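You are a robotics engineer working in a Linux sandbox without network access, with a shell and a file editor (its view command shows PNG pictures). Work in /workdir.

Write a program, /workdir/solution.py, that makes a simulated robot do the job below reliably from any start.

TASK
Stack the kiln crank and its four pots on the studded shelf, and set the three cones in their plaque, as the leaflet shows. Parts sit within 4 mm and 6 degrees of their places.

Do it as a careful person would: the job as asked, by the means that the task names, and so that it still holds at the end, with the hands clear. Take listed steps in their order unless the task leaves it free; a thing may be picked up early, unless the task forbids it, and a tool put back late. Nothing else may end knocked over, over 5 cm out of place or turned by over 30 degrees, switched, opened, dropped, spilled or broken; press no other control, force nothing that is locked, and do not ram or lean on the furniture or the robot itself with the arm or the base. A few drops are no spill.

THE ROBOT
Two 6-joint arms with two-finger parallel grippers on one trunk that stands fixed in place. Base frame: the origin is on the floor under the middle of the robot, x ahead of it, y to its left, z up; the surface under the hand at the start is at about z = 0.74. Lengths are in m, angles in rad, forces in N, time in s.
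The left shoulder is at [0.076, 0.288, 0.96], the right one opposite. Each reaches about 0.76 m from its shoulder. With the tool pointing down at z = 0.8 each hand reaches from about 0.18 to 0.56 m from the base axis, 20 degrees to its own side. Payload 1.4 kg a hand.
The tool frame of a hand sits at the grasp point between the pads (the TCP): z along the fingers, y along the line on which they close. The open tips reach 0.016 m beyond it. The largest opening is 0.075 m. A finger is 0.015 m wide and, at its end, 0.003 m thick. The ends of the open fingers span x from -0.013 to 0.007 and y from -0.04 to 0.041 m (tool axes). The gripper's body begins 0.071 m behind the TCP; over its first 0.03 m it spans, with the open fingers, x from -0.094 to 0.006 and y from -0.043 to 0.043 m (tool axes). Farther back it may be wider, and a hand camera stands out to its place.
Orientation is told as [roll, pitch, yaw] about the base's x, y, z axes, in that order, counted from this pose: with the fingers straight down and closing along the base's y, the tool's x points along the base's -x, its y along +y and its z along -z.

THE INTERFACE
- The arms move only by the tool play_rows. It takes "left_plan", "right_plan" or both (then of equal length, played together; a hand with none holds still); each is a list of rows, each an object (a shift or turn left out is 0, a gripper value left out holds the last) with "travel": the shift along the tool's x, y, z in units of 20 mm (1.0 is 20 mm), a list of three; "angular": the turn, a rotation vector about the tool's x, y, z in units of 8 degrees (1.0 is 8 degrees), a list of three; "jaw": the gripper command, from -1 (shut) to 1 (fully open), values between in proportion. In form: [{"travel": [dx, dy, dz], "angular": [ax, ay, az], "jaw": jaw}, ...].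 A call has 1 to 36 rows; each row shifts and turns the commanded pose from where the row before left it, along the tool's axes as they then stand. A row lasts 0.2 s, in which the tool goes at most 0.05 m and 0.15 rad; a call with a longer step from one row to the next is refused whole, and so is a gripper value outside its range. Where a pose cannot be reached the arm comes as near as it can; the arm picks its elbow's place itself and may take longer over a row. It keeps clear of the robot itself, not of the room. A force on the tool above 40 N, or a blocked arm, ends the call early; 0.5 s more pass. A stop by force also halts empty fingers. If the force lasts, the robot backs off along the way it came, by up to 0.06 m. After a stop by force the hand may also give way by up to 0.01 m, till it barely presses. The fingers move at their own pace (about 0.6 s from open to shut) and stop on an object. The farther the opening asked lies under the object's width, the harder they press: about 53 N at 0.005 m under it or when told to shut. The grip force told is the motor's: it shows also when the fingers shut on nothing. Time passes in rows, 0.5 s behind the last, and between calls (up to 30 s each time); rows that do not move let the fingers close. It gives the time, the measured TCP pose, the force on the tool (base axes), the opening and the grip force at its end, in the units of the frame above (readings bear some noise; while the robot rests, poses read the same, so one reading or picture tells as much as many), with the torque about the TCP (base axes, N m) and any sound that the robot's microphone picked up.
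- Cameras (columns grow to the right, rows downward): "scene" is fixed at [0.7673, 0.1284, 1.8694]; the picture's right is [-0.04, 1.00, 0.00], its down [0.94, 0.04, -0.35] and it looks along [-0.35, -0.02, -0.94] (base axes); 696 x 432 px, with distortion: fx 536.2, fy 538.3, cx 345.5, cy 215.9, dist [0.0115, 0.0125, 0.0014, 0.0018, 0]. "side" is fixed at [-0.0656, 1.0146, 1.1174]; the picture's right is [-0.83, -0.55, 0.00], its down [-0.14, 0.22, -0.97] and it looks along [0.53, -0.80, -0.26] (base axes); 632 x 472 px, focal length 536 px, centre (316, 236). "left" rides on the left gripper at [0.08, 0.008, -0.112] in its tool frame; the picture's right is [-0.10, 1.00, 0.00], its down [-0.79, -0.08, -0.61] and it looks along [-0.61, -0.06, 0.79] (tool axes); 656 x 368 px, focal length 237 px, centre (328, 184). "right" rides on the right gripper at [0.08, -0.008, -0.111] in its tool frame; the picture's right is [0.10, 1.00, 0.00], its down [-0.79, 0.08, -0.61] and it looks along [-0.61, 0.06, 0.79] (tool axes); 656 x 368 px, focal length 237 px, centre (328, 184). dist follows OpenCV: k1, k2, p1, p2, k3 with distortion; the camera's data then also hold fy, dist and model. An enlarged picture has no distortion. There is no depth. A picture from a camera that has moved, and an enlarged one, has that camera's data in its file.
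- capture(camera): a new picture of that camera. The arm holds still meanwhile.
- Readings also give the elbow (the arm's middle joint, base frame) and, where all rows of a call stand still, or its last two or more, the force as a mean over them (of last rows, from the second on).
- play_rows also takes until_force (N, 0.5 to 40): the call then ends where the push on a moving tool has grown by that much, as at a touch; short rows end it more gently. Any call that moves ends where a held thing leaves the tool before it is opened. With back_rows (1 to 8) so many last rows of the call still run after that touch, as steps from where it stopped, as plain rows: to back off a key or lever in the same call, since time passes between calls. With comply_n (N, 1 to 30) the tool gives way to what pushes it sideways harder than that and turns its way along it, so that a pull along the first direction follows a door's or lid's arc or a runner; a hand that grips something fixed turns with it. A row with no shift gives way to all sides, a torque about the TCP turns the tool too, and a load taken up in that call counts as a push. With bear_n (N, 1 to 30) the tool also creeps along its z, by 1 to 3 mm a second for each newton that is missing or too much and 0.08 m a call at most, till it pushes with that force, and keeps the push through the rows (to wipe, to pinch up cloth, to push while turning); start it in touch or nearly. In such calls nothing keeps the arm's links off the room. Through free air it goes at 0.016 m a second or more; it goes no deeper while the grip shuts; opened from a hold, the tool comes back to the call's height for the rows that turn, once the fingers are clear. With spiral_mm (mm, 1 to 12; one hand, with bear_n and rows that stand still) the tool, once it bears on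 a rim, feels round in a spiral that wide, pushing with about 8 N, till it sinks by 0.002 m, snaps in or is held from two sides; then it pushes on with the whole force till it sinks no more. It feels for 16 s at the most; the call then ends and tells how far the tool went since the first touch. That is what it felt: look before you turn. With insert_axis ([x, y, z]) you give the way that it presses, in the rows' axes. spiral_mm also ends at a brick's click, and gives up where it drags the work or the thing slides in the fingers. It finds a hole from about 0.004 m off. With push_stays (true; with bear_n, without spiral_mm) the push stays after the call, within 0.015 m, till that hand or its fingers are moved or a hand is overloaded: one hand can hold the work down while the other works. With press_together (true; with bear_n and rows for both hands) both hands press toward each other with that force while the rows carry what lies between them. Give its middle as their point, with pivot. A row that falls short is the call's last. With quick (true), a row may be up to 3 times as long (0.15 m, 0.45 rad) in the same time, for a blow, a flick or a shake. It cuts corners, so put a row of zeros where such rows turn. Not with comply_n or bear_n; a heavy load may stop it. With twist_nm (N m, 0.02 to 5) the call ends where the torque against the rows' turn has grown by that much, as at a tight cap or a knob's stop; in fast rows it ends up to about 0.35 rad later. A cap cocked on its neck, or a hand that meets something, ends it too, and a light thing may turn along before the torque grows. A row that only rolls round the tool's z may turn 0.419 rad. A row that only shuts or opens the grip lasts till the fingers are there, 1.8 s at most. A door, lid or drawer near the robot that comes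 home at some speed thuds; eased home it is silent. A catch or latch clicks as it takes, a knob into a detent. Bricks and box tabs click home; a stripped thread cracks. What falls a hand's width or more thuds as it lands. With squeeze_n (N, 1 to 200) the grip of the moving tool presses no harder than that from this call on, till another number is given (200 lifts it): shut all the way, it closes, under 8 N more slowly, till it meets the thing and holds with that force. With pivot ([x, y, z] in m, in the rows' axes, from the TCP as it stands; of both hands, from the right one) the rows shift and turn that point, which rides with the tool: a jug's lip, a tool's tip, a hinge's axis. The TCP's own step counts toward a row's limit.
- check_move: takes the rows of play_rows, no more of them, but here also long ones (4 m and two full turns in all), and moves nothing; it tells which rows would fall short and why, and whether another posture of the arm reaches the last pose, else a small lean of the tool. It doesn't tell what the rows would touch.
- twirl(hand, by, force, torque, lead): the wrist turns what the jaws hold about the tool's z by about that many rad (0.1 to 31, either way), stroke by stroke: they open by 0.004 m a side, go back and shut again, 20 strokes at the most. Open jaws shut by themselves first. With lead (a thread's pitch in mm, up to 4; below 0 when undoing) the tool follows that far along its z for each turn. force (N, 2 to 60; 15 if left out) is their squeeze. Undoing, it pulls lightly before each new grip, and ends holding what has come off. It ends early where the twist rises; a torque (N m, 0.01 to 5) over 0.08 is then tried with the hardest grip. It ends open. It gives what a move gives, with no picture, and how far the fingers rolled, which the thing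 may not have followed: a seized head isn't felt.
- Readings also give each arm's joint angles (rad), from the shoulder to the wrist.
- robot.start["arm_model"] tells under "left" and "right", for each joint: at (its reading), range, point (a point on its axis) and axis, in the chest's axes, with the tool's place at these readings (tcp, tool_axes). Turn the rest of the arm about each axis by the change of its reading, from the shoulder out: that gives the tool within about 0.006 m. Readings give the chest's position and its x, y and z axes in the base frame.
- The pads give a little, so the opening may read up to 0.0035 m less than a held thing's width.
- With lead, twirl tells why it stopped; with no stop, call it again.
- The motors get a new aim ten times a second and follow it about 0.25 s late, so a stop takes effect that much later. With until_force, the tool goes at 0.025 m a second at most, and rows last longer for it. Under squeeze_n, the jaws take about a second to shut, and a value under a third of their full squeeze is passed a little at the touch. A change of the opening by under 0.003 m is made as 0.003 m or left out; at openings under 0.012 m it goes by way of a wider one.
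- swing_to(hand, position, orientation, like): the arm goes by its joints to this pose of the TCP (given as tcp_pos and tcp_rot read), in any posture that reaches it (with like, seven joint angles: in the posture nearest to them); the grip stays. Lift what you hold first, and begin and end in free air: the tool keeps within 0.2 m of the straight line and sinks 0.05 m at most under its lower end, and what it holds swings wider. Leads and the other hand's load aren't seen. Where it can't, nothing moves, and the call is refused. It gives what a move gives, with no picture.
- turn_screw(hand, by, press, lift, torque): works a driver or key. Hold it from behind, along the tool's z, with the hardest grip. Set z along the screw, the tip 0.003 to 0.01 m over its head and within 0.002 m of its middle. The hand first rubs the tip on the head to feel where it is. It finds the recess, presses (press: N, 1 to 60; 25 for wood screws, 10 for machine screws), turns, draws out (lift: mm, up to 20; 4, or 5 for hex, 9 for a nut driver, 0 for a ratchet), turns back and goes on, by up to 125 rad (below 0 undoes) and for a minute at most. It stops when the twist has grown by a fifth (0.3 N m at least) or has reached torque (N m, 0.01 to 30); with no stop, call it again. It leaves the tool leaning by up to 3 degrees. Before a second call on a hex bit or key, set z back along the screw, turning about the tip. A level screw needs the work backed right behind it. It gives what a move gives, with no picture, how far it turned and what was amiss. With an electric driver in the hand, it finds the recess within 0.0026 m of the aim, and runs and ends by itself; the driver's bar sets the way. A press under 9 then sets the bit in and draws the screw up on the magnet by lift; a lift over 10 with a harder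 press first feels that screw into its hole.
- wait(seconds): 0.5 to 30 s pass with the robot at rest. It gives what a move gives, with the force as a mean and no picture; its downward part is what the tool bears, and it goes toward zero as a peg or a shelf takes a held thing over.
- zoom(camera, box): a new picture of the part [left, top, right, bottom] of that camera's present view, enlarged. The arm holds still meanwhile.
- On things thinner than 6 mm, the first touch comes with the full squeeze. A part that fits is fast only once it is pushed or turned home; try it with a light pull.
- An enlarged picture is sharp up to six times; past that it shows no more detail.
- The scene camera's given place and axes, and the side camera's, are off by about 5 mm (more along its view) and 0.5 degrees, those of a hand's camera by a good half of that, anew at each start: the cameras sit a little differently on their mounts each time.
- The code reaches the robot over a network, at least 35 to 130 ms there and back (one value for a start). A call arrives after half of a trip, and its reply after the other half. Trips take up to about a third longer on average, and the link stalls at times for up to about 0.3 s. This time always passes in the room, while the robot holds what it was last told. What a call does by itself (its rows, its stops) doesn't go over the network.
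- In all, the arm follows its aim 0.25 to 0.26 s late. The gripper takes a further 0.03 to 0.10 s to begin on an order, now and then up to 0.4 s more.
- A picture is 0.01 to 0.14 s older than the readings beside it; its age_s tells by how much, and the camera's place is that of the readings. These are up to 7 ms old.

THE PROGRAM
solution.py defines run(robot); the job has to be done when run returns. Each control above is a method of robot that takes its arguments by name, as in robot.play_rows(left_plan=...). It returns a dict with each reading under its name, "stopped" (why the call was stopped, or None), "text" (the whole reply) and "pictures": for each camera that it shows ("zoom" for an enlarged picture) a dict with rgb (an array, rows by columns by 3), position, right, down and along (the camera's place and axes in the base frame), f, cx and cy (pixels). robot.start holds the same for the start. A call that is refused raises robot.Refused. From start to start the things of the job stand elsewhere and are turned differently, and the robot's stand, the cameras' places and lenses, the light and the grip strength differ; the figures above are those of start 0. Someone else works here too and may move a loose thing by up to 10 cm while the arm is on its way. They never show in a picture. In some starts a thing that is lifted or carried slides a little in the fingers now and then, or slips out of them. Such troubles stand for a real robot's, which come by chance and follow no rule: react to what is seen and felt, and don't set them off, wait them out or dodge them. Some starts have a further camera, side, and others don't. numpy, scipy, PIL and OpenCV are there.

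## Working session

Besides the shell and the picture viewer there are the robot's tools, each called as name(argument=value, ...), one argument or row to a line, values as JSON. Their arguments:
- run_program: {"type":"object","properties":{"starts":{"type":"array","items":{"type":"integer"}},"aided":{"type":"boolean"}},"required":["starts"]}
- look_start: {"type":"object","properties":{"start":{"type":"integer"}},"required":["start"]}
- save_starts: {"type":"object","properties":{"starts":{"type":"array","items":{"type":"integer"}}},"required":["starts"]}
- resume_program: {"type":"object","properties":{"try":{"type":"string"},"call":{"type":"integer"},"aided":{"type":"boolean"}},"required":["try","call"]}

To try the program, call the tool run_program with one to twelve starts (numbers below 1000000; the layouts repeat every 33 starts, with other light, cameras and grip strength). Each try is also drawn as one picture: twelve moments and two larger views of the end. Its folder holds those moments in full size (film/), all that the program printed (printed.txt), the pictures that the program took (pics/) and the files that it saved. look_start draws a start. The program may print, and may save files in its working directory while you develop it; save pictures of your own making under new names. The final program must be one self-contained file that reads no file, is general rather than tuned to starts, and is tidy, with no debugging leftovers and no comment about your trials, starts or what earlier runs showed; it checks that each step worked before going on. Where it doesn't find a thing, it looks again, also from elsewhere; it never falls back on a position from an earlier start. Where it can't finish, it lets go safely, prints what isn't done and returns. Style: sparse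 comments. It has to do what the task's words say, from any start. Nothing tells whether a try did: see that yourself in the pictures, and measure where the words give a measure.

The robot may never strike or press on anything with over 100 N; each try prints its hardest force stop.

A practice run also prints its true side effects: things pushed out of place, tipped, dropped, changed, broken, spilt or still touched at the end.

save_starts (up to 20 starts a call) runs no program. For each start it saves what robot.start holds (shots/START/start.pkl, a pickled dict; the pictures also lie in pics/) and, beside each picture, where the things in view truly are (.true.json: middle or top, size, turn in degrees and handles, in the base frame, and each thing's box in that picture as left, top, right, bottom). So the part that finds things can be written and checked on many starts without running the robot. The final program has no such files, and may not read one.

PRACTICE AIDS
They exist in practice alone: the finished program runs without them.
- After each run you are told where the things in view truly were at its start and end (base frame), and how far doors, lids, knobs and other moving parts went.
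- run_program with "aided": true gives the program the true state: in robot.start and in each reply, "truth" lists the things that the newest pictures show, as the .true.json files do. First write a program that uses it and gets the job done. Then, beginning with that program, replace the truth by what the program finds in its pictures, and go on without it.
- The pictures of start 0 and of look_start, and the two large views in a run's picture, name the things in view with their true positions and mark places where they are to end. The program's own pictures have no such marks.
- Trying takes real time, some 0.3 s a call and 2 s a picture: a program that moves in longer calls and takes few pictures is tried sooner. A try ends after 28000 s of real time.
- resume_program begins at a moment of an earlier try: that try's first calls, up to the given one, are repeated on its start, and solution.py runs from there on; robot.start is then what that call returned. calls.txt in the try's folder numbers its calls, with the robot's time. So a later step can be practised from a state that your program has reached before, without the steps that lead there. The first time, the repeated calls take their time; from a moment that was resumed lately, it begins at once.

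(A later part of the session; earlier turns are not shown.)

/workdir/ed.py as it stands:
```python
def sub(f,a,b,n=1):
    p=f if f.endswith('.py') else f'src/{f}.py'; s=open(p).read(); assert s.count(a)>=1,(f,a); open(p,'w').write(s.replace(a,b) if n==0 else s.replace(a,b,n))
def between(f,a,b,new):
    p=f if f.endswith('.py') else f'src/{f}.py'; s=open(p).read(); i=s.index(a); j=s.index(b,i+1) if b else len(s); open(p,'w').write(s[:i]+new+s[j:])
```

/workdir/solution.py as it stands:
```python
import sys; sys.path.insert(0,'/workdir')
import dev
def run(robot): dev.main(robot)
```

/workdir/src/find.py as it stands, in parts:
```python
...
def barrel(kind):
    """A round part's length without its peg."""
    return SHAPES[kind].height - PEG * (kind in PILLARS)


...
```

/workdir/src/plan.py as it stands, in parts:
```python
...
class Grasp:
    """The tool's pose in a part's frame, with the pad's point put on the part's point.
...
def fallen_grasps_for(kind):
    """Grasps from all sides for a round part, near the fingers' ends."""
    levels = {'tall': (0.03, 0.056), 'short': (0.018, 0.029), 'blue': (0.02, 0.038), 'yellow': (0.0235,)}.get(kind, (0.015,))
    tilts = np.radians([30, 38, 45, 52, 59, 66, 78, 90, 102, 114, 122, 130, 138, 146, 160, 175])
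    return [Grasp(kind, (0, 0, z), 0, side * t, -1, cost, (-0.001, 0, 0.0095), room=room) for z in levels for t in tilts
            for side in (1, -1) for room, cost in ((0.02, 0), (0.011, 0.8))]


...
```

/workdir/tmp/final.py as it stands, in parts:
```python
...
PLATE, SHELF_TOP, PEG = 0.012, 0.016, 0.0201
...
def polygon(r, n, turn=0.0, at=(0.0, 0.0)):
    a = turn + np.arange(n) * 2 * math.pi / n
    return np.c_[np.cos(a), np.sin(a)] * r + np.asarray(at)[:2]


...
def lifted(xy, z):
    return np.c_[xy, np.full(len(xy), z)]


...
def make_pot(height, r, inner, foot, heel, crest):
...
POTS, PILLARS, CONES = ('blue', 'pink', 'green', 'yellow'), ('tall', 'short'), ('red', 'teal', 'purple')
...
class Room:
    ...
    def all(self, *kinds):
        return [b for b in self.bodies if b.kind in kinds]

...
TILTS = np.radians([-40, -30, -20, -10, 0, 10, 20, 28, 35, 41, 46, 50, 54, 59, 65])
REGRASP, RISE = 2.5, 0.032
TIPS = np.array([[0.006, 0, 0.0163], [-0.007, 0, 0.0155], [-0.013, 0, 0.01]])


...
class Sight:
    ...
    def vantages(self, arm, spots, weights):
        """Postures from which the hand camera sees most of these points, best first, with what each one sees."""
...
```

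```bash
cd /workdir && python - <<'E'
from ed import *
sub('plan','''    return [Grasp(kind, (0, 0, z), 0, side * t, -1, cost, (-0.001, 0, 0.0095), room=room) for z in levels for t in tilts
            for side in (1, -1) for room, cost in ((0.02, 0), (0.011, 0.8))]
''','''    holds = [(z, None, room, cost) for z in levels for room, cost in ((0.02, 0), (0.011, 0.8))]
    holds += [(barrel(kind) + 0.011, 0.0108, 0.014, 4)] if kind in PILLARS else []
    return [Grasp(kind, (0, 0, z), 0, side * t, -1, cost, (-0.001, 0, 0.0095), width, room) for z, width, room, cost in holds
            for t in tilts for side in (1, -1)]
''')
E
sed -n 1,60p src/shapes.py | head -80; grep -n "def barrel" -A6 src/shapes.py; grep -n "def make_pillar" -A22 src/shapes.py; cat falltest.py
```

```text
from kin import *

TABLE = 0.74
PAINT = 0.0013  # the table's coat hides this much of what stands on it
STEP = 0.0006
RING = 0.072
PLATE, SHELF_TOP, PEG = 0.012, 0.016, 0.0201
THIRDS = [math.pi / 2 + k * 2 * math.pi / 3 for k in range(3)]
STUDS = [RING * np.array([math.cos(a), math.sin(a), 0.0]) for a in THIRDS]
FINGER = [(0.0163, -0.0055, 0.0027), (-0.012, -0.029, 0.0075), (-0.058, -0.094, 0.029), (-0.068, -0.094, 0.029)]
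FINGER_EDGES = [(0.0052, 0.0027, 0.0163), (0.0056, 0.0075, -0.0117), (0.0055, 0.0236, -0.05), (0.0039, 0.0004, 0.0164),
                (-0.0072, -0.0002, 0.0135), (-0.0434, 0.0015, -0.0288)]


def polygon(r, n, turn=0.0, at=(0.0, 0.0)):
    a = turn + np.arange(n) * 2 * math.pi / n
    return np.c_[np.cos(a), np.sin(a)] * r + np.asarray(at)[:2]


def oblong(hx, hy, at=(0.0, 0.0), turn=0.0):
    corners = np.array([[hx, hy], [-hx, hy], [-hx, -hy], [hx, -hy]])
    return corners @ rz(turn)[:2, :2].T + np.asarray(at)[:2]


def lifted(xy, z):
    return np.c_[xy, np.full(len(xy), z)]


def arc_rows(at, z, r, first=0.0, last=2 * math.pi, ink=0.0):
    a = np.arange(first, last, STEP / r)
    c, s = np.cos(a), np.sin(a)
    return np.c_[at[0] + r * c, at[1] + r * s, 0 * a + z, -s, c, 0 * a, 0 * a + ink]


class Solid:
    """The convex hull of some points, as planes."""

    def __init__(self, corners):
        self.corners = np.asarray(corners, float)
        planes = ConvexHull(self.corners).equations
        self.planes = planes[np.unique(planes.round(5), axis=0, return_index=True)[1]]
        self.middle = (self.corners.min(0) + self.corners.max(0)) / 2
        self.radius = np.linalg.norm(self.corners - self.middle, axis=1).max()

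    def depth(self, pts):
        """Distance outside (a lower bound near corners), negative inside."""
        return (self.planes[:, :3] @ pts.T + self.planes[:, 3:]).max(0)

    def hides(self, eye, pts, grow):
        """Which sight lines from eye to pts pass through the solid."""
        ray = pts - eye
        length = np.linalg.norm(ray, axis=1)
        along = np.clip(ray @ (self.middle - eye) / length ** 2, 0, 1)
        near = np.linalg.norm(eye + along[:, None] * ray - self.middle, axis=1) < self.radius + 0.005
        if near.any():
            start = self.planes[:, :3] @ eye + self.planes[:, 3] - grow
            rate = ray[near] @ self.planes[:, :3].T
            t = -start / np.where(np.abs(rate) < 1e-12, 1e-12, rate)
            enter = np.maximum(np.where(rate < 0, t, -1e9).max(1), 0)
            leave = np.minimum(np.where(rate >= 0, t, 1e9).min(1), 1)
162:def make_pillar(body, r=0.0124, peg=0.0055, tip=0.003, z1=0.016, z2=PEG):
163-    s = Shape()
164-    s.turned((0, 0), 0, body, r, r)
165-    s.arc((0, 0), 0, r)
166-    s.arc((0, 0), 0, 0.0067)
167-    s.arc((0, 0), body, r)
168-    s.peg((0, 0), body, body + z1, body + z2, peg, tip)
169-    return s.done()
170-
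171-
172-def make_pot(height, r, inner, foot, heel, crest):
173-    s = Shape()
174-    s.turned((0, 0), 0, heel, foot, r)
175-    s.turned((0, 0), heel, height, r, r)
176-    s.arc((0, 0), 0, foot)
177-    s.rims.append((inner, r, height, crest))
178-    return s.done()
179-
180-
181-def make_bowl(height=0.0418, r=0.0279, middle=0.0234, squash=1.044, mouth=0.0204, foot=0.0163):
182-    s = Shape()
183-    s.balls.append((middle, r, squash, 0.002, height - 0.001))
184-    s.arc((0, 0), 0, foot)
# can fallen parts be brought to their places? falltest.py kinds n layouts...
import os
exec(open('plantest.py').read().split('for s in map')[0])
from sight import RESTS
kinds=sys.argv[1].split(','); N=int(sys.argv[2]); stats={}
for s in map(int,sys.argv[3:]):
    class Rb: start=start(s)
    arms=[Arm(Rb,'left'),Arm(Rb,'right')]; c,B=full_map(s); room=Room(c); room.bodies=B; done=[]; rng=np.random.default_rng(s); seen=set()
    for goal,rise in seats(room):
        b=[b for b in room.all(goal.kind) if b not in done][0]; home=b.p.copy()
        if goal.kind in kinds and (goal.kind not in seen or goal.kind=='short' and len(done)==12):
            seen.add(goal.kind)
            for ri,(h,R) in list(enumerate(RESTS[goal.kind]))[(goal.kind not in CONES):]:
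                for n in range(N):
                    for _ in range(200):
                        b.p=home+(goal.p-home)*rng.uniform(0,1)+rng.normal(0,0.05,3); b.p[2]=TABLE+h; b.R=rz(rng.uniform(0,6.28))@R
                        cover=b.shape.cover.copy(); cover[:,:3]=b.at(cover[:,:3])
                        if room.on_table(cover,0.0).all() and room.gaps(cover[None],[b]).min()>0: break
                    else: continue
                    msg='%s %d at %s yaw %d:'%(goal.kind,ri,(b.p[:2]*1000).round(),math.degrees(math.atan2(b.R[1,2],b.R[0,2]))); ok=0; placed=[]
                    for i in range(4):
                        t0=time.time(); m=plan_aside(room,arms,b) if b.lean>0.4 and b.kind in FALLEN_GRASPS else plan_move(room,arms,[b],goal,[],placed); msg+=' (%.0fs)'%(time.time()-t0)
                        if m is None: msg+=' NONE(takes %s)'%[len(stances(room,a,b,FALLEN_GRASPS.get(b.kind,GRASPS[b.kind]),0.04,[b])) for a in arms]; break
                        g=m.take.grasp; msg+=' %s%d:%.0f+%.0f'%(m.take.arm.hand[0].upper(),round(math.degrees(math.acos(-g.poses[1][1][2,2]))),m.take.cost,m.give.cost)
                        b.p,b.R=m.goal.p.copy(),m.goal.R.copy(); placed.append(b)
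                        if m.goal is goal: ok=1; break
                    stats.setdefault((goal.kind,ri),[]).append(ok)
                    if not ok or os.environ.get('V'): print(s,msg,flush=True)
        b.p,b.R=goal.p,goal.R; done.append(b)
for k,v in stats.items(): print(k,sum(v),len(v))
```

```bash
cd /workdir && time python falltest.py tall,short 4 30 14 32 6 3 2>&1 | tail -30
```

```text
30 short 1 at [635.  41.] yaw -46: (0s) NONE(takes [0, 0])
30 short 1 at [ 663. -139.] yaw 99: (0s) NONE(takes [0, 0])
30 short 1 at [583. -17.] yaw -46: (0s) NONE(takes [0, 0])
30 short 1 at [659. -68.] yaw 118: (0s) NONE(takes [0, 0])
14 tall 1 at [465.  67.] yaw -99: (0s) NONE(takes [0, 0])
14 tall 1 at [418.  57.] yaw -167: (0s) NONE(takes [0, 0])
14 short 1 at [663. 127.] yaw 83: (0s) NONE(takes [0, 0])
14 short 1 at [637.  28.] yaw -42: (0s) NONE(takes [0, 0])
32 short 1 at [433.  48.] yaw -137: (0s) NONE(takes [0, 0])
32 short 1 at [ 655. -124.] yaw 94: (0s) NONE(takes [0, 0])
6 tall 1 at [665. -42.] yaw -100: (0s) NONE(takes [0, 0])
6 tall 1 at [ 647. -161.] yaw -132: (0s) NONE(takes [0, 0])
6 tall 1 at [591. -51.] yaw -105: (0s) NONE(takes [0, 0])
3 short 1 at [612. -77.] yaw 111: (0s) NONE(takes [0, 0])
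('tall', 1) 15 20
('short', 1) 31 40
real	2m13.062s
user	3m2.280s
sys	0m2.127s
```

```bash
cd /workdir && awk 'length>125{print FILENAME":"FNR": "length": "$0}' src/*.py; echo; grep -n "#" src/*.py; grep -n "print" src/*.py
```

```text
src/job.py:335: 132:             found = [(seen.mean(), arm, q) for arm in self.arms for q, seen in self.sight.vantages(arm, spots, np.ones(len(spots)))]
src/plan.py:42: 128:             out += [Grasp(kind, (0, 0, body - 0.014), 0, t, 0.005, cost, room=room) for room, cost in ((0.02, 0), (0.011, 0.8))]
src/shapes.py:213: 127:         low, high = (lifted(polygon(r, 3, -math.pi / 2, (x, shift)), z) for r, z in ((socket, top - dip), (socket + rim, top)))
src/shapes.py:298: 133:     'blue': make_pot(0.0561, 0.027, 0.0228, 0.0255, 0.0033, 0.0015), 'pink': make_pot(0.0301, 0.0281, 0.024, 0.0255, 0.0024, 0.0015),
src/shapes.py:300: 148:     'plaque': make_holder(0.045, 0.0151, 0.0159, 0.028, 0.01005, (0.0108, 0.0033, 0.0085)), 'rack': make_holder(0.055, 0.02, 0.0158, 0.036, 0.0106),
src/sight.py:144: 131:         levels = [(b.p[2] + top, b.p[:2, None] + [-r, r]) for base, top, r in (('shelf', SHELF_TOP, 0.15), ('setter', PLATE, 0.06))
src/sight.py:315: 126:             np.arange(-1.4, 1.5, 0.2), (0.16, 0.23, 0.3, 0.38, 0.46), (0.88, 0.94, 1.01), (-0.3, 0.0, 0.3), (-0.9, 0.0, 0.9)))
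src/vision.py:95: 135:             layers = np.array([cv2.GaussianBlur(cv2.dilate(size * a * a * a, disc), (0, 0), 0.6 * spread) for a in layers], np.float32)

src/arm.py:16:STICTION = np.array([0.0013, 0.0058, 0.0025, 0.002, 0.0017, 0.0015])  # how far each joint trails its aim
src/find.py:3:# Log red/green, log blue/green and log green, all against the table's: middles and spreads.
src/job.py:7:GROPES = (0, -0.0017, 0.0017, 0, -0.0033, 0.0033)  # aims along the line of sight for a part that catches
src/job.py:262:                arm.bearing = False  # the hand would spring up if it let go of a weight
src/job.py:265:            for _ in range(4 * on_pegs):  # pillars that are pushed aslant would rock once the setter is let go
src/job.py:303:            arm.grip(0, EASED)  # it sinks flat in a loose grip; let go with a jolt, it would shake the stack apart
src/kin.py:13:LOW = np.array([-2.5, -1.535, BEND + 0.2, -1.535, -1.535, -2.059])  # a straighter elbow is sluggish
src/room.py:12:# What stands round the work, from the table's near right corner.
src/shapes.py:4:PAINT = 0.0013  # the table's coat hides this much of what stands on it
src/sight.py:6:PLAY = np.array([0.0012, 0.0006, 0.0004, 0.008, 0.008, 0.025])  # how a held part may lie off its grip
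src/sight.py:306:        for cone in seated:  # it has little play in its socket
src/job.py:467:                print('Setback:', trouble)
src/job.py:502:    print(f'Not done: the {kind} part is not in its place, nor what follows it in the leaflet.' if kind else 'Done.')
```

```bash
cd /workdir && sed -n 210,216p src/shapes.py; sed -n 294,303p src/shapes.py; sed -n 90,98p src/vision.py; sed -n 142,150p src/sight.py
```

```text
    s = Shape()
    s.slab(hx, hy, top, corner, dip=dip)
    for x in (-pitch, 0, pitch):
        low, high = (lifted(polygon(r, 3, -math.pi / 2, (x, shift)), z) for r, z in ((socket, top - dip), (socket + rim, top)))
        bevels = Solid(np.vstack([low, high])).planes
        bevels = bevels[np.abs(bevels[:, 2]) < 0.99]
        for k in range(3):


SHAPES = {
    'shelf': make_shelf(), 'setter': make_setter(), 'tall': make_pillar(0.07), 'short': make_pillar(0.04),
    'blue': make_pot(0.0561, 0.027, 0.0228, 0.0255, 0.0033, 0.0015), 'pink': make_pot(0.0301, 0.0281, 0.024, 0.0255, 0.0024, 0.0015),
    'yellow': make_bowl(),
    'plaque': make_holder(0.045, 0.0151, 0.0159, 0.028, 0.01005, (0.0108, 0.0033, 0.0085)), 'rack': make_holder(0.055, 0.02, 0.0158, 0.036, 0.0106),
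    'red': make_cone(),
}
SHAPES.update(green=SHAPES['pink'], teal=SHAPES['red'], purple=SHAPES['red'])
            xx, yy, xy = (np.einsum('ijk,ijk->ij', a, b) for a, b in ((gx, gx), (gy, gy), (gx, gy)))
            size, norm = (xx + yy) / (xx + yy + 9), np.hypot(2 * xy, xx - yy) + 1e-6
            cos, sin = (xx - yy) / norm / 2, xy / norm
            disc = cv2.getStructuringElement(cv2.MORPH_ELLIPSE, (2 * (spread // 2) + 1,) * 2)
            layers = [np.square(0.5 + cos * math.cos(a) + sin * math.sin(a)) for a in np.arange(8) * math.pi / 4]
            layers = np.array([cv2.GaussianBlur(cv2.dilate(size * a * a * a, disc), (0, 0), 0.6 * spread) for a in layers], np.float32)
            self.maps[spread] = np.vstack(layers - 0.7 * layers.mean(0))
        return self.maps[spread]

        """Sightings of a kind in any way that it can rest, on the table or on the stack; best first, as (score, body)."""
        room, found = self.room, []
        levels = [(b.p[2] + top, b.p[:2, None] + [-r, r]) for base, top, r in (('shelf', SHELF_TOP, 0.15), ('setter', PLATE, 0.06))
                  for b in room.all(base)]
        for (z, area), (height, R) in product([(TABLE, room.area)] + levels, RESTS[kind]):
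            area = area if near is None else np.clip(near[:2, None] + [-0.11, 0.11], area[:, :1], area[:, 1:])
            found += search(view, kind, area, others, count, Body(kind, SHAPES[kind], (z + height) * UP, R))
        return sorted((f for f in found if room.bears(f[1])), key=lambda f: -f[0])
```

```bash
cd /workdir && cat src/arm.py
```

```text
from vision import *

OPEN, EMPTY = 0.075, 0.003
BLOCKS = {
    'zero': ([0] * 6, [0.025, 0.02, 0.02, 0.03, 0.03, 0.04]),
    'base': ([0] * 5, [0.015, 0.015, 0.008, 0.015, 0.015]),
    'mount': ([0] * 6, [0.003] * 3 + [0.005] * 3),
    'sag': ([0.0007, 0.0006, 0.0045, 0.01], [0.0006, 0.0006, 0.003, 0.005]),
    'lash': ([0.0018, 0.0006, 0.0004, 0.0004, 0.0004, 0.0005], [0.0008] + [0.0003] * 5),
    'rest': ([0] * 6, [0.0006] * 3 + [0.0012] * 3),
}
ENDS = np.cumsum([0] + [len(m) for m, _ in BLOCKS.values()])
PART = {name: slice(a, b) for name, a, b in zip(BLOCKS, ENDS, ENDS[1:])}
MEANS, SIZES = (np.concatenate(column).astype(float) for column in zip(*BLOCKS.values()))
JITTER = np.array([0.0003] * 3 + [0.0007] * 3)
STICTION = np.array([0.0013, 0.0058, 0.0025, 0.002, 0.0017, 0.0015])  # how far each joint trails its aim
STIFFNESS = np.array([80.0, 80, 90, 10, 10, 10])
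MASSES = {'setter': 0.17, 'blue': 0.083, 'pink': 0.065, 'green': 0.065, 'yellow': 0.055, 'plaque': 0.06, 'tall': 0.06,
          'short': 0.033}


class Trouble(Exception):
    """A step did not work."""


def weight_torques(points, axes, p, R):
    masses = [(1.4, (points[1] + points[2]) / 2), (1.0, (points[2] + points[3]) / 2), (0.45, points[3]),
              (0.4, points[4] + 0.02 * R[:, 2]), (0.7, p + R @ [-0.044, 0, -0.09])]
    out = []
    for j in range(1, 5):
        moment = sum(m * (c - points[j]) for m, c in masses[j - 1:])
        out.append(9.81 * (moment[0] * axes[j][1] - moment[1] * axes[j][0]))
    return np.array(out)


def finger_balls():
    """Balls over one finger: x, distance from its pad, z and radius."""
    rows = []
    for z, far, r in ((0.0148, -0.007, 0.0015), (0.01, -0.013, 0.002), (0.004, -0.017, 0.0025), (-0.004, -0.023, 0.003),
                      (-0.012, -0.03, 0.004), (-0.022, -0.039, 0.006), (-0.034, -0.052, 0.009), (-0.047, -0.072, 0.012),
                      (-0.061, -0.097, 0.0145)):
        first, last = 0.007 - r + 0.1 * r, far + r
        rows += [(x, r, z, r) for x in np.linspace(first, last, 2 + int((first - last) / (0.004 + 1.2 * r)))]
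    return np.array(rows)


PADS = finger_balls()
PALM = np.array([(x, y, -0.08, 0.016) for x in np.linspace(-0.084, -0.004, 5) for y in (-0.029, 0, 0.029)]
                + [(-0.08, 0, -0.103, 0.024), (-0.044, 0, -0.11, 0.034), (-0.044, 0, -0.135, 0.034)])
STICK = np.array([(x, 0.1 * x, -0.121, 0.011) for x in (0.01, 0.028, 0.046, 0.062)] + [(0.086, 0.008, -0.119, 0.018)])
HAND_BALLS = 2 * len(PADS) + len(PALM) + len(STICK)


def own_gap(hand, balls):
    """The gap between the hand and its own arm's foot and upper arm, for sets of balls."""
    foot = np.broadcast_to(np.r_[arm_root(hand) - 0.05 * UP, 0.055], (len(balls), 1, 4))
    mine = np.concatenate([foot, balls[:, HAND_BALLS + 11:HAND_BALLS + 16]], 1)[:, None]
    outer = balls[:, [0, len(PADS), HAND_BALLS - 1, HAND_BALLS - 3], None]
    return (np.linalg.norm(outer[..., :3] - mine[..., :3], axis=-1) - outer[..., 3] - mine[..., 3]).min((1, 2))


class Arm:
    """Moves one arm, and learns from its camera where the hand truly is (a Kalman filter over the arm's faults)."""

    def __init__(self, robot, hand):
        self.robot, self.hand = robot, hand
        self.x, self.P = MEANS.copy(), np.diag(SIZES ** 2)
        self.slack = self.droop = np.zeros(6)
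        self.q = read_joints(hand, robot.start)
        self.read(robot.start)
        self.aim, self.seen_at = self.q.copy(), self.q.copy()
        picture = robot.start['pictures'][hand]
        eye, (p, R) = eye_of(picture), fk(hand, self.q)
        self.lens = lens_of(picture)
        self.camera = (R.T @ (eye.p - p), R.T @ eye.R)
        self.held = self.load = self.gripped = self.stopped = None
        self.bearing = False

    def read(self, reply):
        q = read_joints(self.hand, reply)
        p, R = fk(self.hand, q)
        miss = np.r_[reply[self.hand + '_tcp_pos'] - p, log(read_rot(reply[self.hand + '_tcp_rot']) @ R.T)]
        w = np.array([8.0] * 3 + [1.0] * 3)
        J = jacobian(self.hand, q) * w[:, None]
        q = q + np.linalg.solve(J.T @ J + 0.3 * np.eye(6), J.T @ (miss * w))
        self.take_up(q)
        self.refresh()
        self.width, self.squeeze = reply[self.hand + '_width'], reply[self.hand + '_finger_force']
        self.force = np.array(reply.get(self.hand + '_mean force', reply[self.hand + '_force']))

    def take_up(self, q):
        self.slack = np.clip(self.slack - (q - self.q) / (MEANS[PART['lash']] + 0.0005), -1, 1)
        self.q = q

    def bend(self, q, x):
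        d = x[PART['zero']] + x[PART['lash']] * self.slack
        d[1:5] += x[PART['sag']] * weight_torques(*chain(self.hand, q))
        return d

    def frame(self, x):
        """The turn and shift from the arm's own frame to the room's."""
        base, root = x[PART['base']], arm_root(self.hand)
        turn = exp([base[3], base[4], 0.0])
        return turn, root + base[:3] - turn @ root

    def refresh(self):
        self.bent, self.stand = self.bend(self.q, self.x), self.frame(self.x)

    def pose(self, q):
        """The tool's pose at other readings, with the arm bent as it is now."""
        (p, R), (turn, shift) = fk(self.hand, q + self.bent), self.stand
        return turn @ p + shift, turn @ R

    def balls(self, q, width, loaded=False):
        """For many readings, the tool's places and balls over the hand and the arm."""
        (_, shoulder, elbow, wrist, centre, _), axes, p, R = chain(self.hand, q + self.bent)
        hand = np.tile(np.vstack([PADS, PADS, PALM, STICK * [1, SIDE[self.hand], 1, 1]]), (len(q), 1, 1))
        hand[:, :2 * len(PADS), 1] += np.reshape(width, (-1, 1)) / 2
        hand[:, :len(PADS), 1] *= -1
        links = [centre + k * axes[4] for k in (0, 0.045, 0.078)] + [(centre + wrist) / 2]
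        links += [*np.linspace(wrist, elbow, 7), *np.linspace(elbow, shoulder, 6)[1:]]
        pts = [hand[..., :3] @ R.swapaxes(1, 2) + p[:, None], np.stack(links, 1)]
        radii = [hand[0, :, 3], np.r_[0.038, 0.038, 0.038, np.full(len(links) - 3, 0.045)]]
        if loaded and self.held is not None:
            cover = self.held.shape.cover
            pts.append((cover[:, :3] @ self.load[1].T + self.load[0]) @ R.swapaxes(1, 2) + p[:, None])
            radii.append(cover[:, 3])
        turn, shift = self.stand
        pts = np.concatenate(pts, 1) @ turn.T + shift
        return p @ turn.T + shift, np.dstack([pts, np.tile(np.concatenate(radii), (len(q), 1))])

    def detours(self, q, ways=1):
        """Postures over one, and behind it or in more ways round it."""
        p, R = self.pose(q)
        back = unit((arm_root(self.hand) - p) * [1, 1, 0])
        moves = [up * UP for up in (0.03, 0.07, 0.12, 0.19)]
        moves += [up * UP + r * rz(k * 2 * math.pi / ways) @ back for k in range(ways)
                  for up, r in ((0.02, 0.06), (0.07, 0.07), (0.14, 0.08), (0.04, 0.14))]
        return [d for d in self.rough_joints(p + moves, R) if within(d, 0.03)]

    def drawn_in(self, az, r, z, tilt):
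        return self.rough_joints(arm_root(self.hand) * [1, 1, 0] + rz(az) @ [r, 0, z], tool_rot(az, tilt))

    def havens(self):
        """Postures near the arm's foot, to pass through."""
        found = (self.drawn_in(az, *rest) for az in np.arange(-1.6, 1.7, 0.4)
                 for rest in ((0.3, 0.9, 0.2), (0.42, 0.9, 0.4), (0.24, 1.0, 0.2), (0.38, 1.04, 0.6), (0.3, 1.18, 0.8)))
        return [q for q in found if within(q, 0.03)]

    def tool(self, x=None):
        x = self.x if x is None else x
        p, R = fk(self.hand, self.q + self.bend(self.q, x))
        (turn, shift), rest = self.frame(x), x[PART['rest']]
        return turn @ p + shift + rest[:3], exp(rest[3:]) @ turn @ R

    def lens_pose(self, x=None):
        """The camera's pose in the tool's frame."""
        mount = (self.x if x is None else x)[PART['mount']]
        return self.camera[0] + mount[:3], exp(mount[3:]) @ self.camera[1]

    def eye(self, x=None):
        (p, R), (at, axes) = self.tool(x), self.lens_pose(x)
        return Eye(p + R @ at, R @ axes)

    def rough_joints(self, p, R):
        turn, shift = self.stand
        return ik(self.hand, (p - shift) @ turn, turn.T @ R) - self.bent

    def joints(self, p, R):
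        """The readings at which the tool truly has this pose."""
        rest = self.x[PART['rest']]
        q = self.rough_joints(p - rest[:3], exp(-rest[3:]) @ R)
        if not within(q, -0.01):
            raise Trouble('a pose is out of reach')
        return q + self.bent - self.bend(q, self.x)

    def expect(self):
        """The camera pose that the model expects, a square root of its covariance, and its slopes."""
        keep, rest = math.exp(-np.abs(self.q - self.seen_at).max() / 0.4), PART['rest']
        self.seen_at = self.q.copy()
        self.x[rest] *= keep
        self.P[rest] *= keep
        self.P[:, rest] *= keep
        self.P[rest, rest] += np.diag((1 - keep ** 2) * SIZES[rest] ** 2)
        eye, J = self.eye(), []
        for step in np.eye(len(self.x)) * 1e-5:
            other = self.eye(self.x + step)
            J.append(np.r_[other.p - eye.p, log(other.R @ eye.R.T)] / 1e-5)
        J = np.array(J).T
        return eye, np.linalg.cholesky(J @ self.P @ J.T + np.diag(JITTER ** 2)), J

    def learn(self, J, root, twist, covariance):
        S = root @ root.T
        gain = self.P @ J.T @ np.linalg.inv(S)
        self.x = self.x + gain @ twist
        self.P = self.P - gain @ (S - covariance) @ gain.T
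        self.refresh()

    def hold(self, body, anew=True):
        """Notes where a body lies in the hand; anew, also as the place where it was gripped."""
        p, R = self.tool()
        self.held, self.load = body, (R.T @ (body.p - p), R.T @ body.R)
        self.gripped = self.load if anew else self.gripped

    def centre(self, point, across):
        """The pads square the held body: one of its points comes between them, one of its axes across them."""
        at, axes = self.load
        middle = (at + axes @ point) * [1, 0, 1]
        axes = exp(np.cross(axes @ across, [0, 1, 0])) @ axes
        self.load = self.gripped = (middle - axes @ point, axes)

    def carry(self):
        if self.held is not None:
            p, R = self.tool()
            self.held.p, self.held.R = p + R @ self.load[0], R @ self.load[1]

    def tool_for(self, p, R):
        """The tool's pose that puts the held body there."""
        axes = R @ self.load[1].T
        return p - axes @ self.load[0], axes

    def burden(self, q):
        """How far the joints give under the weight that the hand bears."""
        if self.held is None or not self.bearing:
            return 0.0
        points, axes, p, R = chain(self.hand, q)
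        middle = p + R @ (self.load[0] + self.load[1] @ self.held.shape.solids[0].middle)
        return MASSES.get(self.held.kind, 0) * (np.cross(middle - points, 9.81 * UP) * axes).sum(1) / STIFFNESS

    def play(self, aims, **options):
        """Sends joint aims as rows; without any, one row that stands still."""
        poses, rows = [fk(self.hand, q) for q in [self.aim] + aims], []
        for (p0, A), (p1, B) in zip(poses, poses[1:]):
            turn = log(A.T @ B)
            n = math.ceil(max(np.linalg.norm(p1 - p0) / 0.048, np.linalg.norm(turn) / 0.145, 0.5))
            rows += [{'travel': ((p1 - p0) @ A @ exp(k * turn / n) / n / 0.02).tolist(),
                      'angular': (np.degrees(turn / n) / 8).tolist()} for k in range(n)]
        rows = rows or [{'jaw': options.pop('jaw')}]
        for first in range(0, len(rows), 36):
            try:
                reply = self.robot.play_rows(**{self.hand + '_plan': rows[first:first + 36]}, **options)
            except self.robot.Refused as refusal:
                raise Trouble(f'a move of the {self.hand} arm was refused: {refusal}')
            self.stopped = reply['stopped'] or next((key for key in reply if 'out of reach' in key), None)
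            if self.stopped:
                break
        for q in () if self.stopped else aims[:-1]:
            self.take_up(q - aims[-1] + read_joints(self.hand, reply))
        self.read(reply)
        self.aim = self.q.copy() if self.stopped else aims[-1] if aims else self.aim
        self.carry()

    def follow(self, path, pace=1.0, eased=True, gain=0.7, **options):
        """Moves the joints through waypoints, aiming ahead by their friction, load and droop."""
        aims, q = [], self.q
        for goal in path:
            lead = self.droop + self.burden(goal) + STICTION * np.clip((goal - q) / 0.002, -1, 1)
            (p0, A), (p1, B) = fk(self.hand, q), fk(self.hand, goal)
            size = max(np.abs(goal - q).max() / 0.1, np.linalg.norm(p1 - p0) / 0.035, np.linalg.norm(log(A.T @ B)) / 0.11)
            t = np.linspace(0, 1, math.ceil(size / pace * (1 + 0.5 * eased) + 0.001) + 1 + 2 * eased)[bool(aims):]
            aims += [np.clip(q + (goal - q) * s + lead, LOW, HIGH) for s in (t * t * (3 - 2 * t) if eased else t)]
            q = goal
        self.play(aims, **options)
        if self.stopped:
            raise Trouble(f'the {self.hand} arm was stopped: {self.stopped}')
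        self.droop = np.clip(self.droop + gain * (q - self.q), -0.06, 0.06)
        if self.held is not None and self.width < EMPTY:
            raise Trouble(f'the {self.held.kind} has slipped out')

    def grip(self, width, squeeze=200):
        self.play([], jaw=float(np.clip(2 * width / OPEN - 1, -1, 1)), squeeze_n=squeeze)

    def pause(self, seconds):
        self.read(self.robot.wait(seconds=seconds))
        self.carry()

    def release(self, width):
        self.held = None
        self.grip(width)

    def shift(self, p, R, pace=0.4, gain=0.45, **options):
        """A straight move to a true pose."""
        p0, A = self.tool()
        n = max(1, math.ceil(max(np.linalg.norm(p - p0) / 0.012, np.linalg.norm(log(R @ A.T)) / 0.04)))
        path = [self.joints(p0 + (p - p0) * k / n, exp(log(R @ A.T) * k / n) @ A) for k in range(1, n + 1)]
        self.follow(path, pace, False, gain, **options)

    def settle(self, p, R, slack=0.001, upright=0.0015, point=(0, 0, 0), tries=6):
        """Nudges the arm till a point of the tool stands where that pose puts it, or is held up; returns the miss."""
        before = -math.inf
        for left in range(tries, -1, -1):
            at, axes = self.tool()
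            miss = p + R @ point - at - axes @ point
            there = math.hypot(*miss[:2]) < slack and abs(miss[2]) < upright and np.linalg.norm(log(R @ axes.T)) < 0.012
            if there or left == 0 or 0.8 * before > miss[2] < -0.0025 > before:
                return miss
            before = miss[2]
            self.shift(p, R)
```

```bash
cd /workdir && python - <<'E'
from ed import *
sub('job','''            found = [(seen.mean(), arm, q) for arm in self.arms for q, seen in self.sight.vantages(arm, spots, np.ones(len(spots)))]
''','''            found = [(seen.mean(), arm, q) for arm in self.arms
                     for q, seen in self.sight.vantages(arm, spots, np.ones(len(spots)))]
''')
sub('plan','''            out += [Grasp(kind, (0, 0, body - 0.014), 0, t, 0.005, cost, room=room) for room, cost in ((0.02, 0), (0.011, 0.8))]
''','''            out += [Grasp(kind, (0, 0, body - 0.014), 0, t, 0.005, cost, room=room) for room, cost in ROOMS]
''')
sub('plan','''for room, cost in ((0.02, 0), (0.011, 0.8))]
        elif kind in PILLARS''','''for room, cost in ROOMS]
        elif kind in PILLARS''')
sub('plan','''for z in levels for room, cost in ((0.02, 0), (0.011, 0.8))]''','''for z in levels for room, cost in ROOMS]''')
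sub('plan','''REGRASP, RISE = 2.5, 0.032
''','''REGRASP, RISE = 2.5, 0.032
ROOMS = ((0.02, 0), (0.011, 0.8))  # spare openings round a part, and their costs
''')
sub('shapes','''        low, high = (lifted(polygon(r, 3, -math.pi / 2, (x, shift)), z) for r, z in ((socket, top - dip), (socket + rim, top)))
''','''        low, high = (lifted(polygon(r, 3, -math.pi / 2, (x, shift)), z)
                     for r, z in ((socket, top - dip), (socket + rim, top)))
''')
sub('shapes','''    'blue': make_pot(0.0561, 0.027, 0.0228, 0.0255, 0.0033, 0.0015), 'pink': make_pot(0.0301, 0.0281, 0.024, 0.0255, 0.0024, 0.0015),
''','''    'blue': make_pot(0.0561, 0.027, 0.0228, 0.0255, 0.0033, 0.0015),
    'pink': make_pot(0.0301, 0.0281, 0.024, 0.0255, 0.0024, 0.0015),
''')
sub('shapes','''(0.0108, 0.0033, 0.0085)), 'rack':''','''(0.0108, 0.0033, 0.0085)),
    'rack':''')
sub('vision','''            layers = np.array([cv2.GaussianBlur(cv2.dilate(size * a * a * a, disc), (0, 0), 0.6 * spread) for a in layers], np.float32)
''','''            layers = [cv2.dilate(size * a * a * a, disc) for a in layers]
            layers = np.array([cv2.GaussianBlur(a, (0, 0), 0.6 * spread) for a in layers], np.float32)
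''')
sub('sight','''        levels = [(b.p[2] + top, b.p[:2, None] + [-r, r]) for base, top, r in (('shelf', SHELF_TOP, 0.15), ('setter', PLATE, 0.06))
                  for b in room.all(base)]
''','''        levels = [(b.p[2] + top, b.p[:2, None] + [-r, r])
                  for base, top, r in (('shelf', SHELF_TOP, 0.15), ('setter', PLATE, 0.06)) for b in room.all(base)]
''')
sub('sight','''            np.arange(-1.4, 1.5, 0.2), (0.16, 0.23, 0.3, 0.38, 0.46), (0.88, 0.94, 1.01), (-0.3, 0.0, 0.3), (-0.9, 0.0, 0.9)))
''','''            np.arange(-1.4, 1.5, 0.2), (0.16, 0.23, 0.3, 0.38, 0.46), (0.88, 0.94, 1.01), (-0.3, 0, 0.3), (-0.9, 0, 0.9)))
''')
E
python build.py && python -c "import solution" && (python -m pyflakes solution.py 2>&1 | head); mkdir -p bak/ctx13a && cp src/*.py solution.py bak/ctx13a/; ls runs | sed 's/.*start//' | sort -n | uniq | tr '\n' ' '; cat final.py; ls runs/026_start23 | head -30
```

```text
dups set()
unused ['run']
long lines 0 lines 2451
python3.13: No module named pyflakes
0 1 2 3 4 5 6 7 8 9 10 11 12 13 14 15 16 17 18 19 20 21 22 23 24 25 26 27 28 29 30 31 32 # last true places (aided runs) against the leaflet, from the log
import sys,glob,numpy as np,math; from dev import read_log; from truth import NAMES; from kin import *
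for d in [d for a in sys.argv[1:] for d in sorted(glob.glob('runs/%s*'%a))]:
    T=None
    for n,kw,r in read_log(d+'/log.pkl',()):
        if r['pictures'] and r.get('truth') and kw.get('camera')=='scene' and len(r['truth'])>=len(T or [])-30: T=r['truth'] if T is None or len(r['truth'])>=14 else T
    sh=[t for t in T if NAMES[t['name']]=='shelf'][0]; R=rz(math.radians(sh['yaw'])); o=np.array(sh['centre'])+R@[0,0.0222,0]; out=[]
    for t in sorted(T,key=lambda t:t['centre'][2]):
        k=NAMES[t['name']]; p=np.array(t['centre'])
        if k=='shelf': continue
        if k=='setter': p=p+rz(math.radians(t['yaw']))@[0,-0.018,0]
        l=(p-o)@R
        off=min(np.linalg.norm(l[:2]-0.072*np.array([math.cos(a),math.sin(a)])) for a in np.radians([90,210,330])) if k in('tall','short') else np.hypot(*l[:2])
        out.append('%s%d:%.1f'%(k[:2],round(p[2]*1000),off*1000))
    print(d[5:],len(T),' '.join(out),'|',open(d+'/printed.txt').read().strip().split('\n')[-1][:40])
calls.txt
film
film.png
pics
printed.txt
solution.py
```

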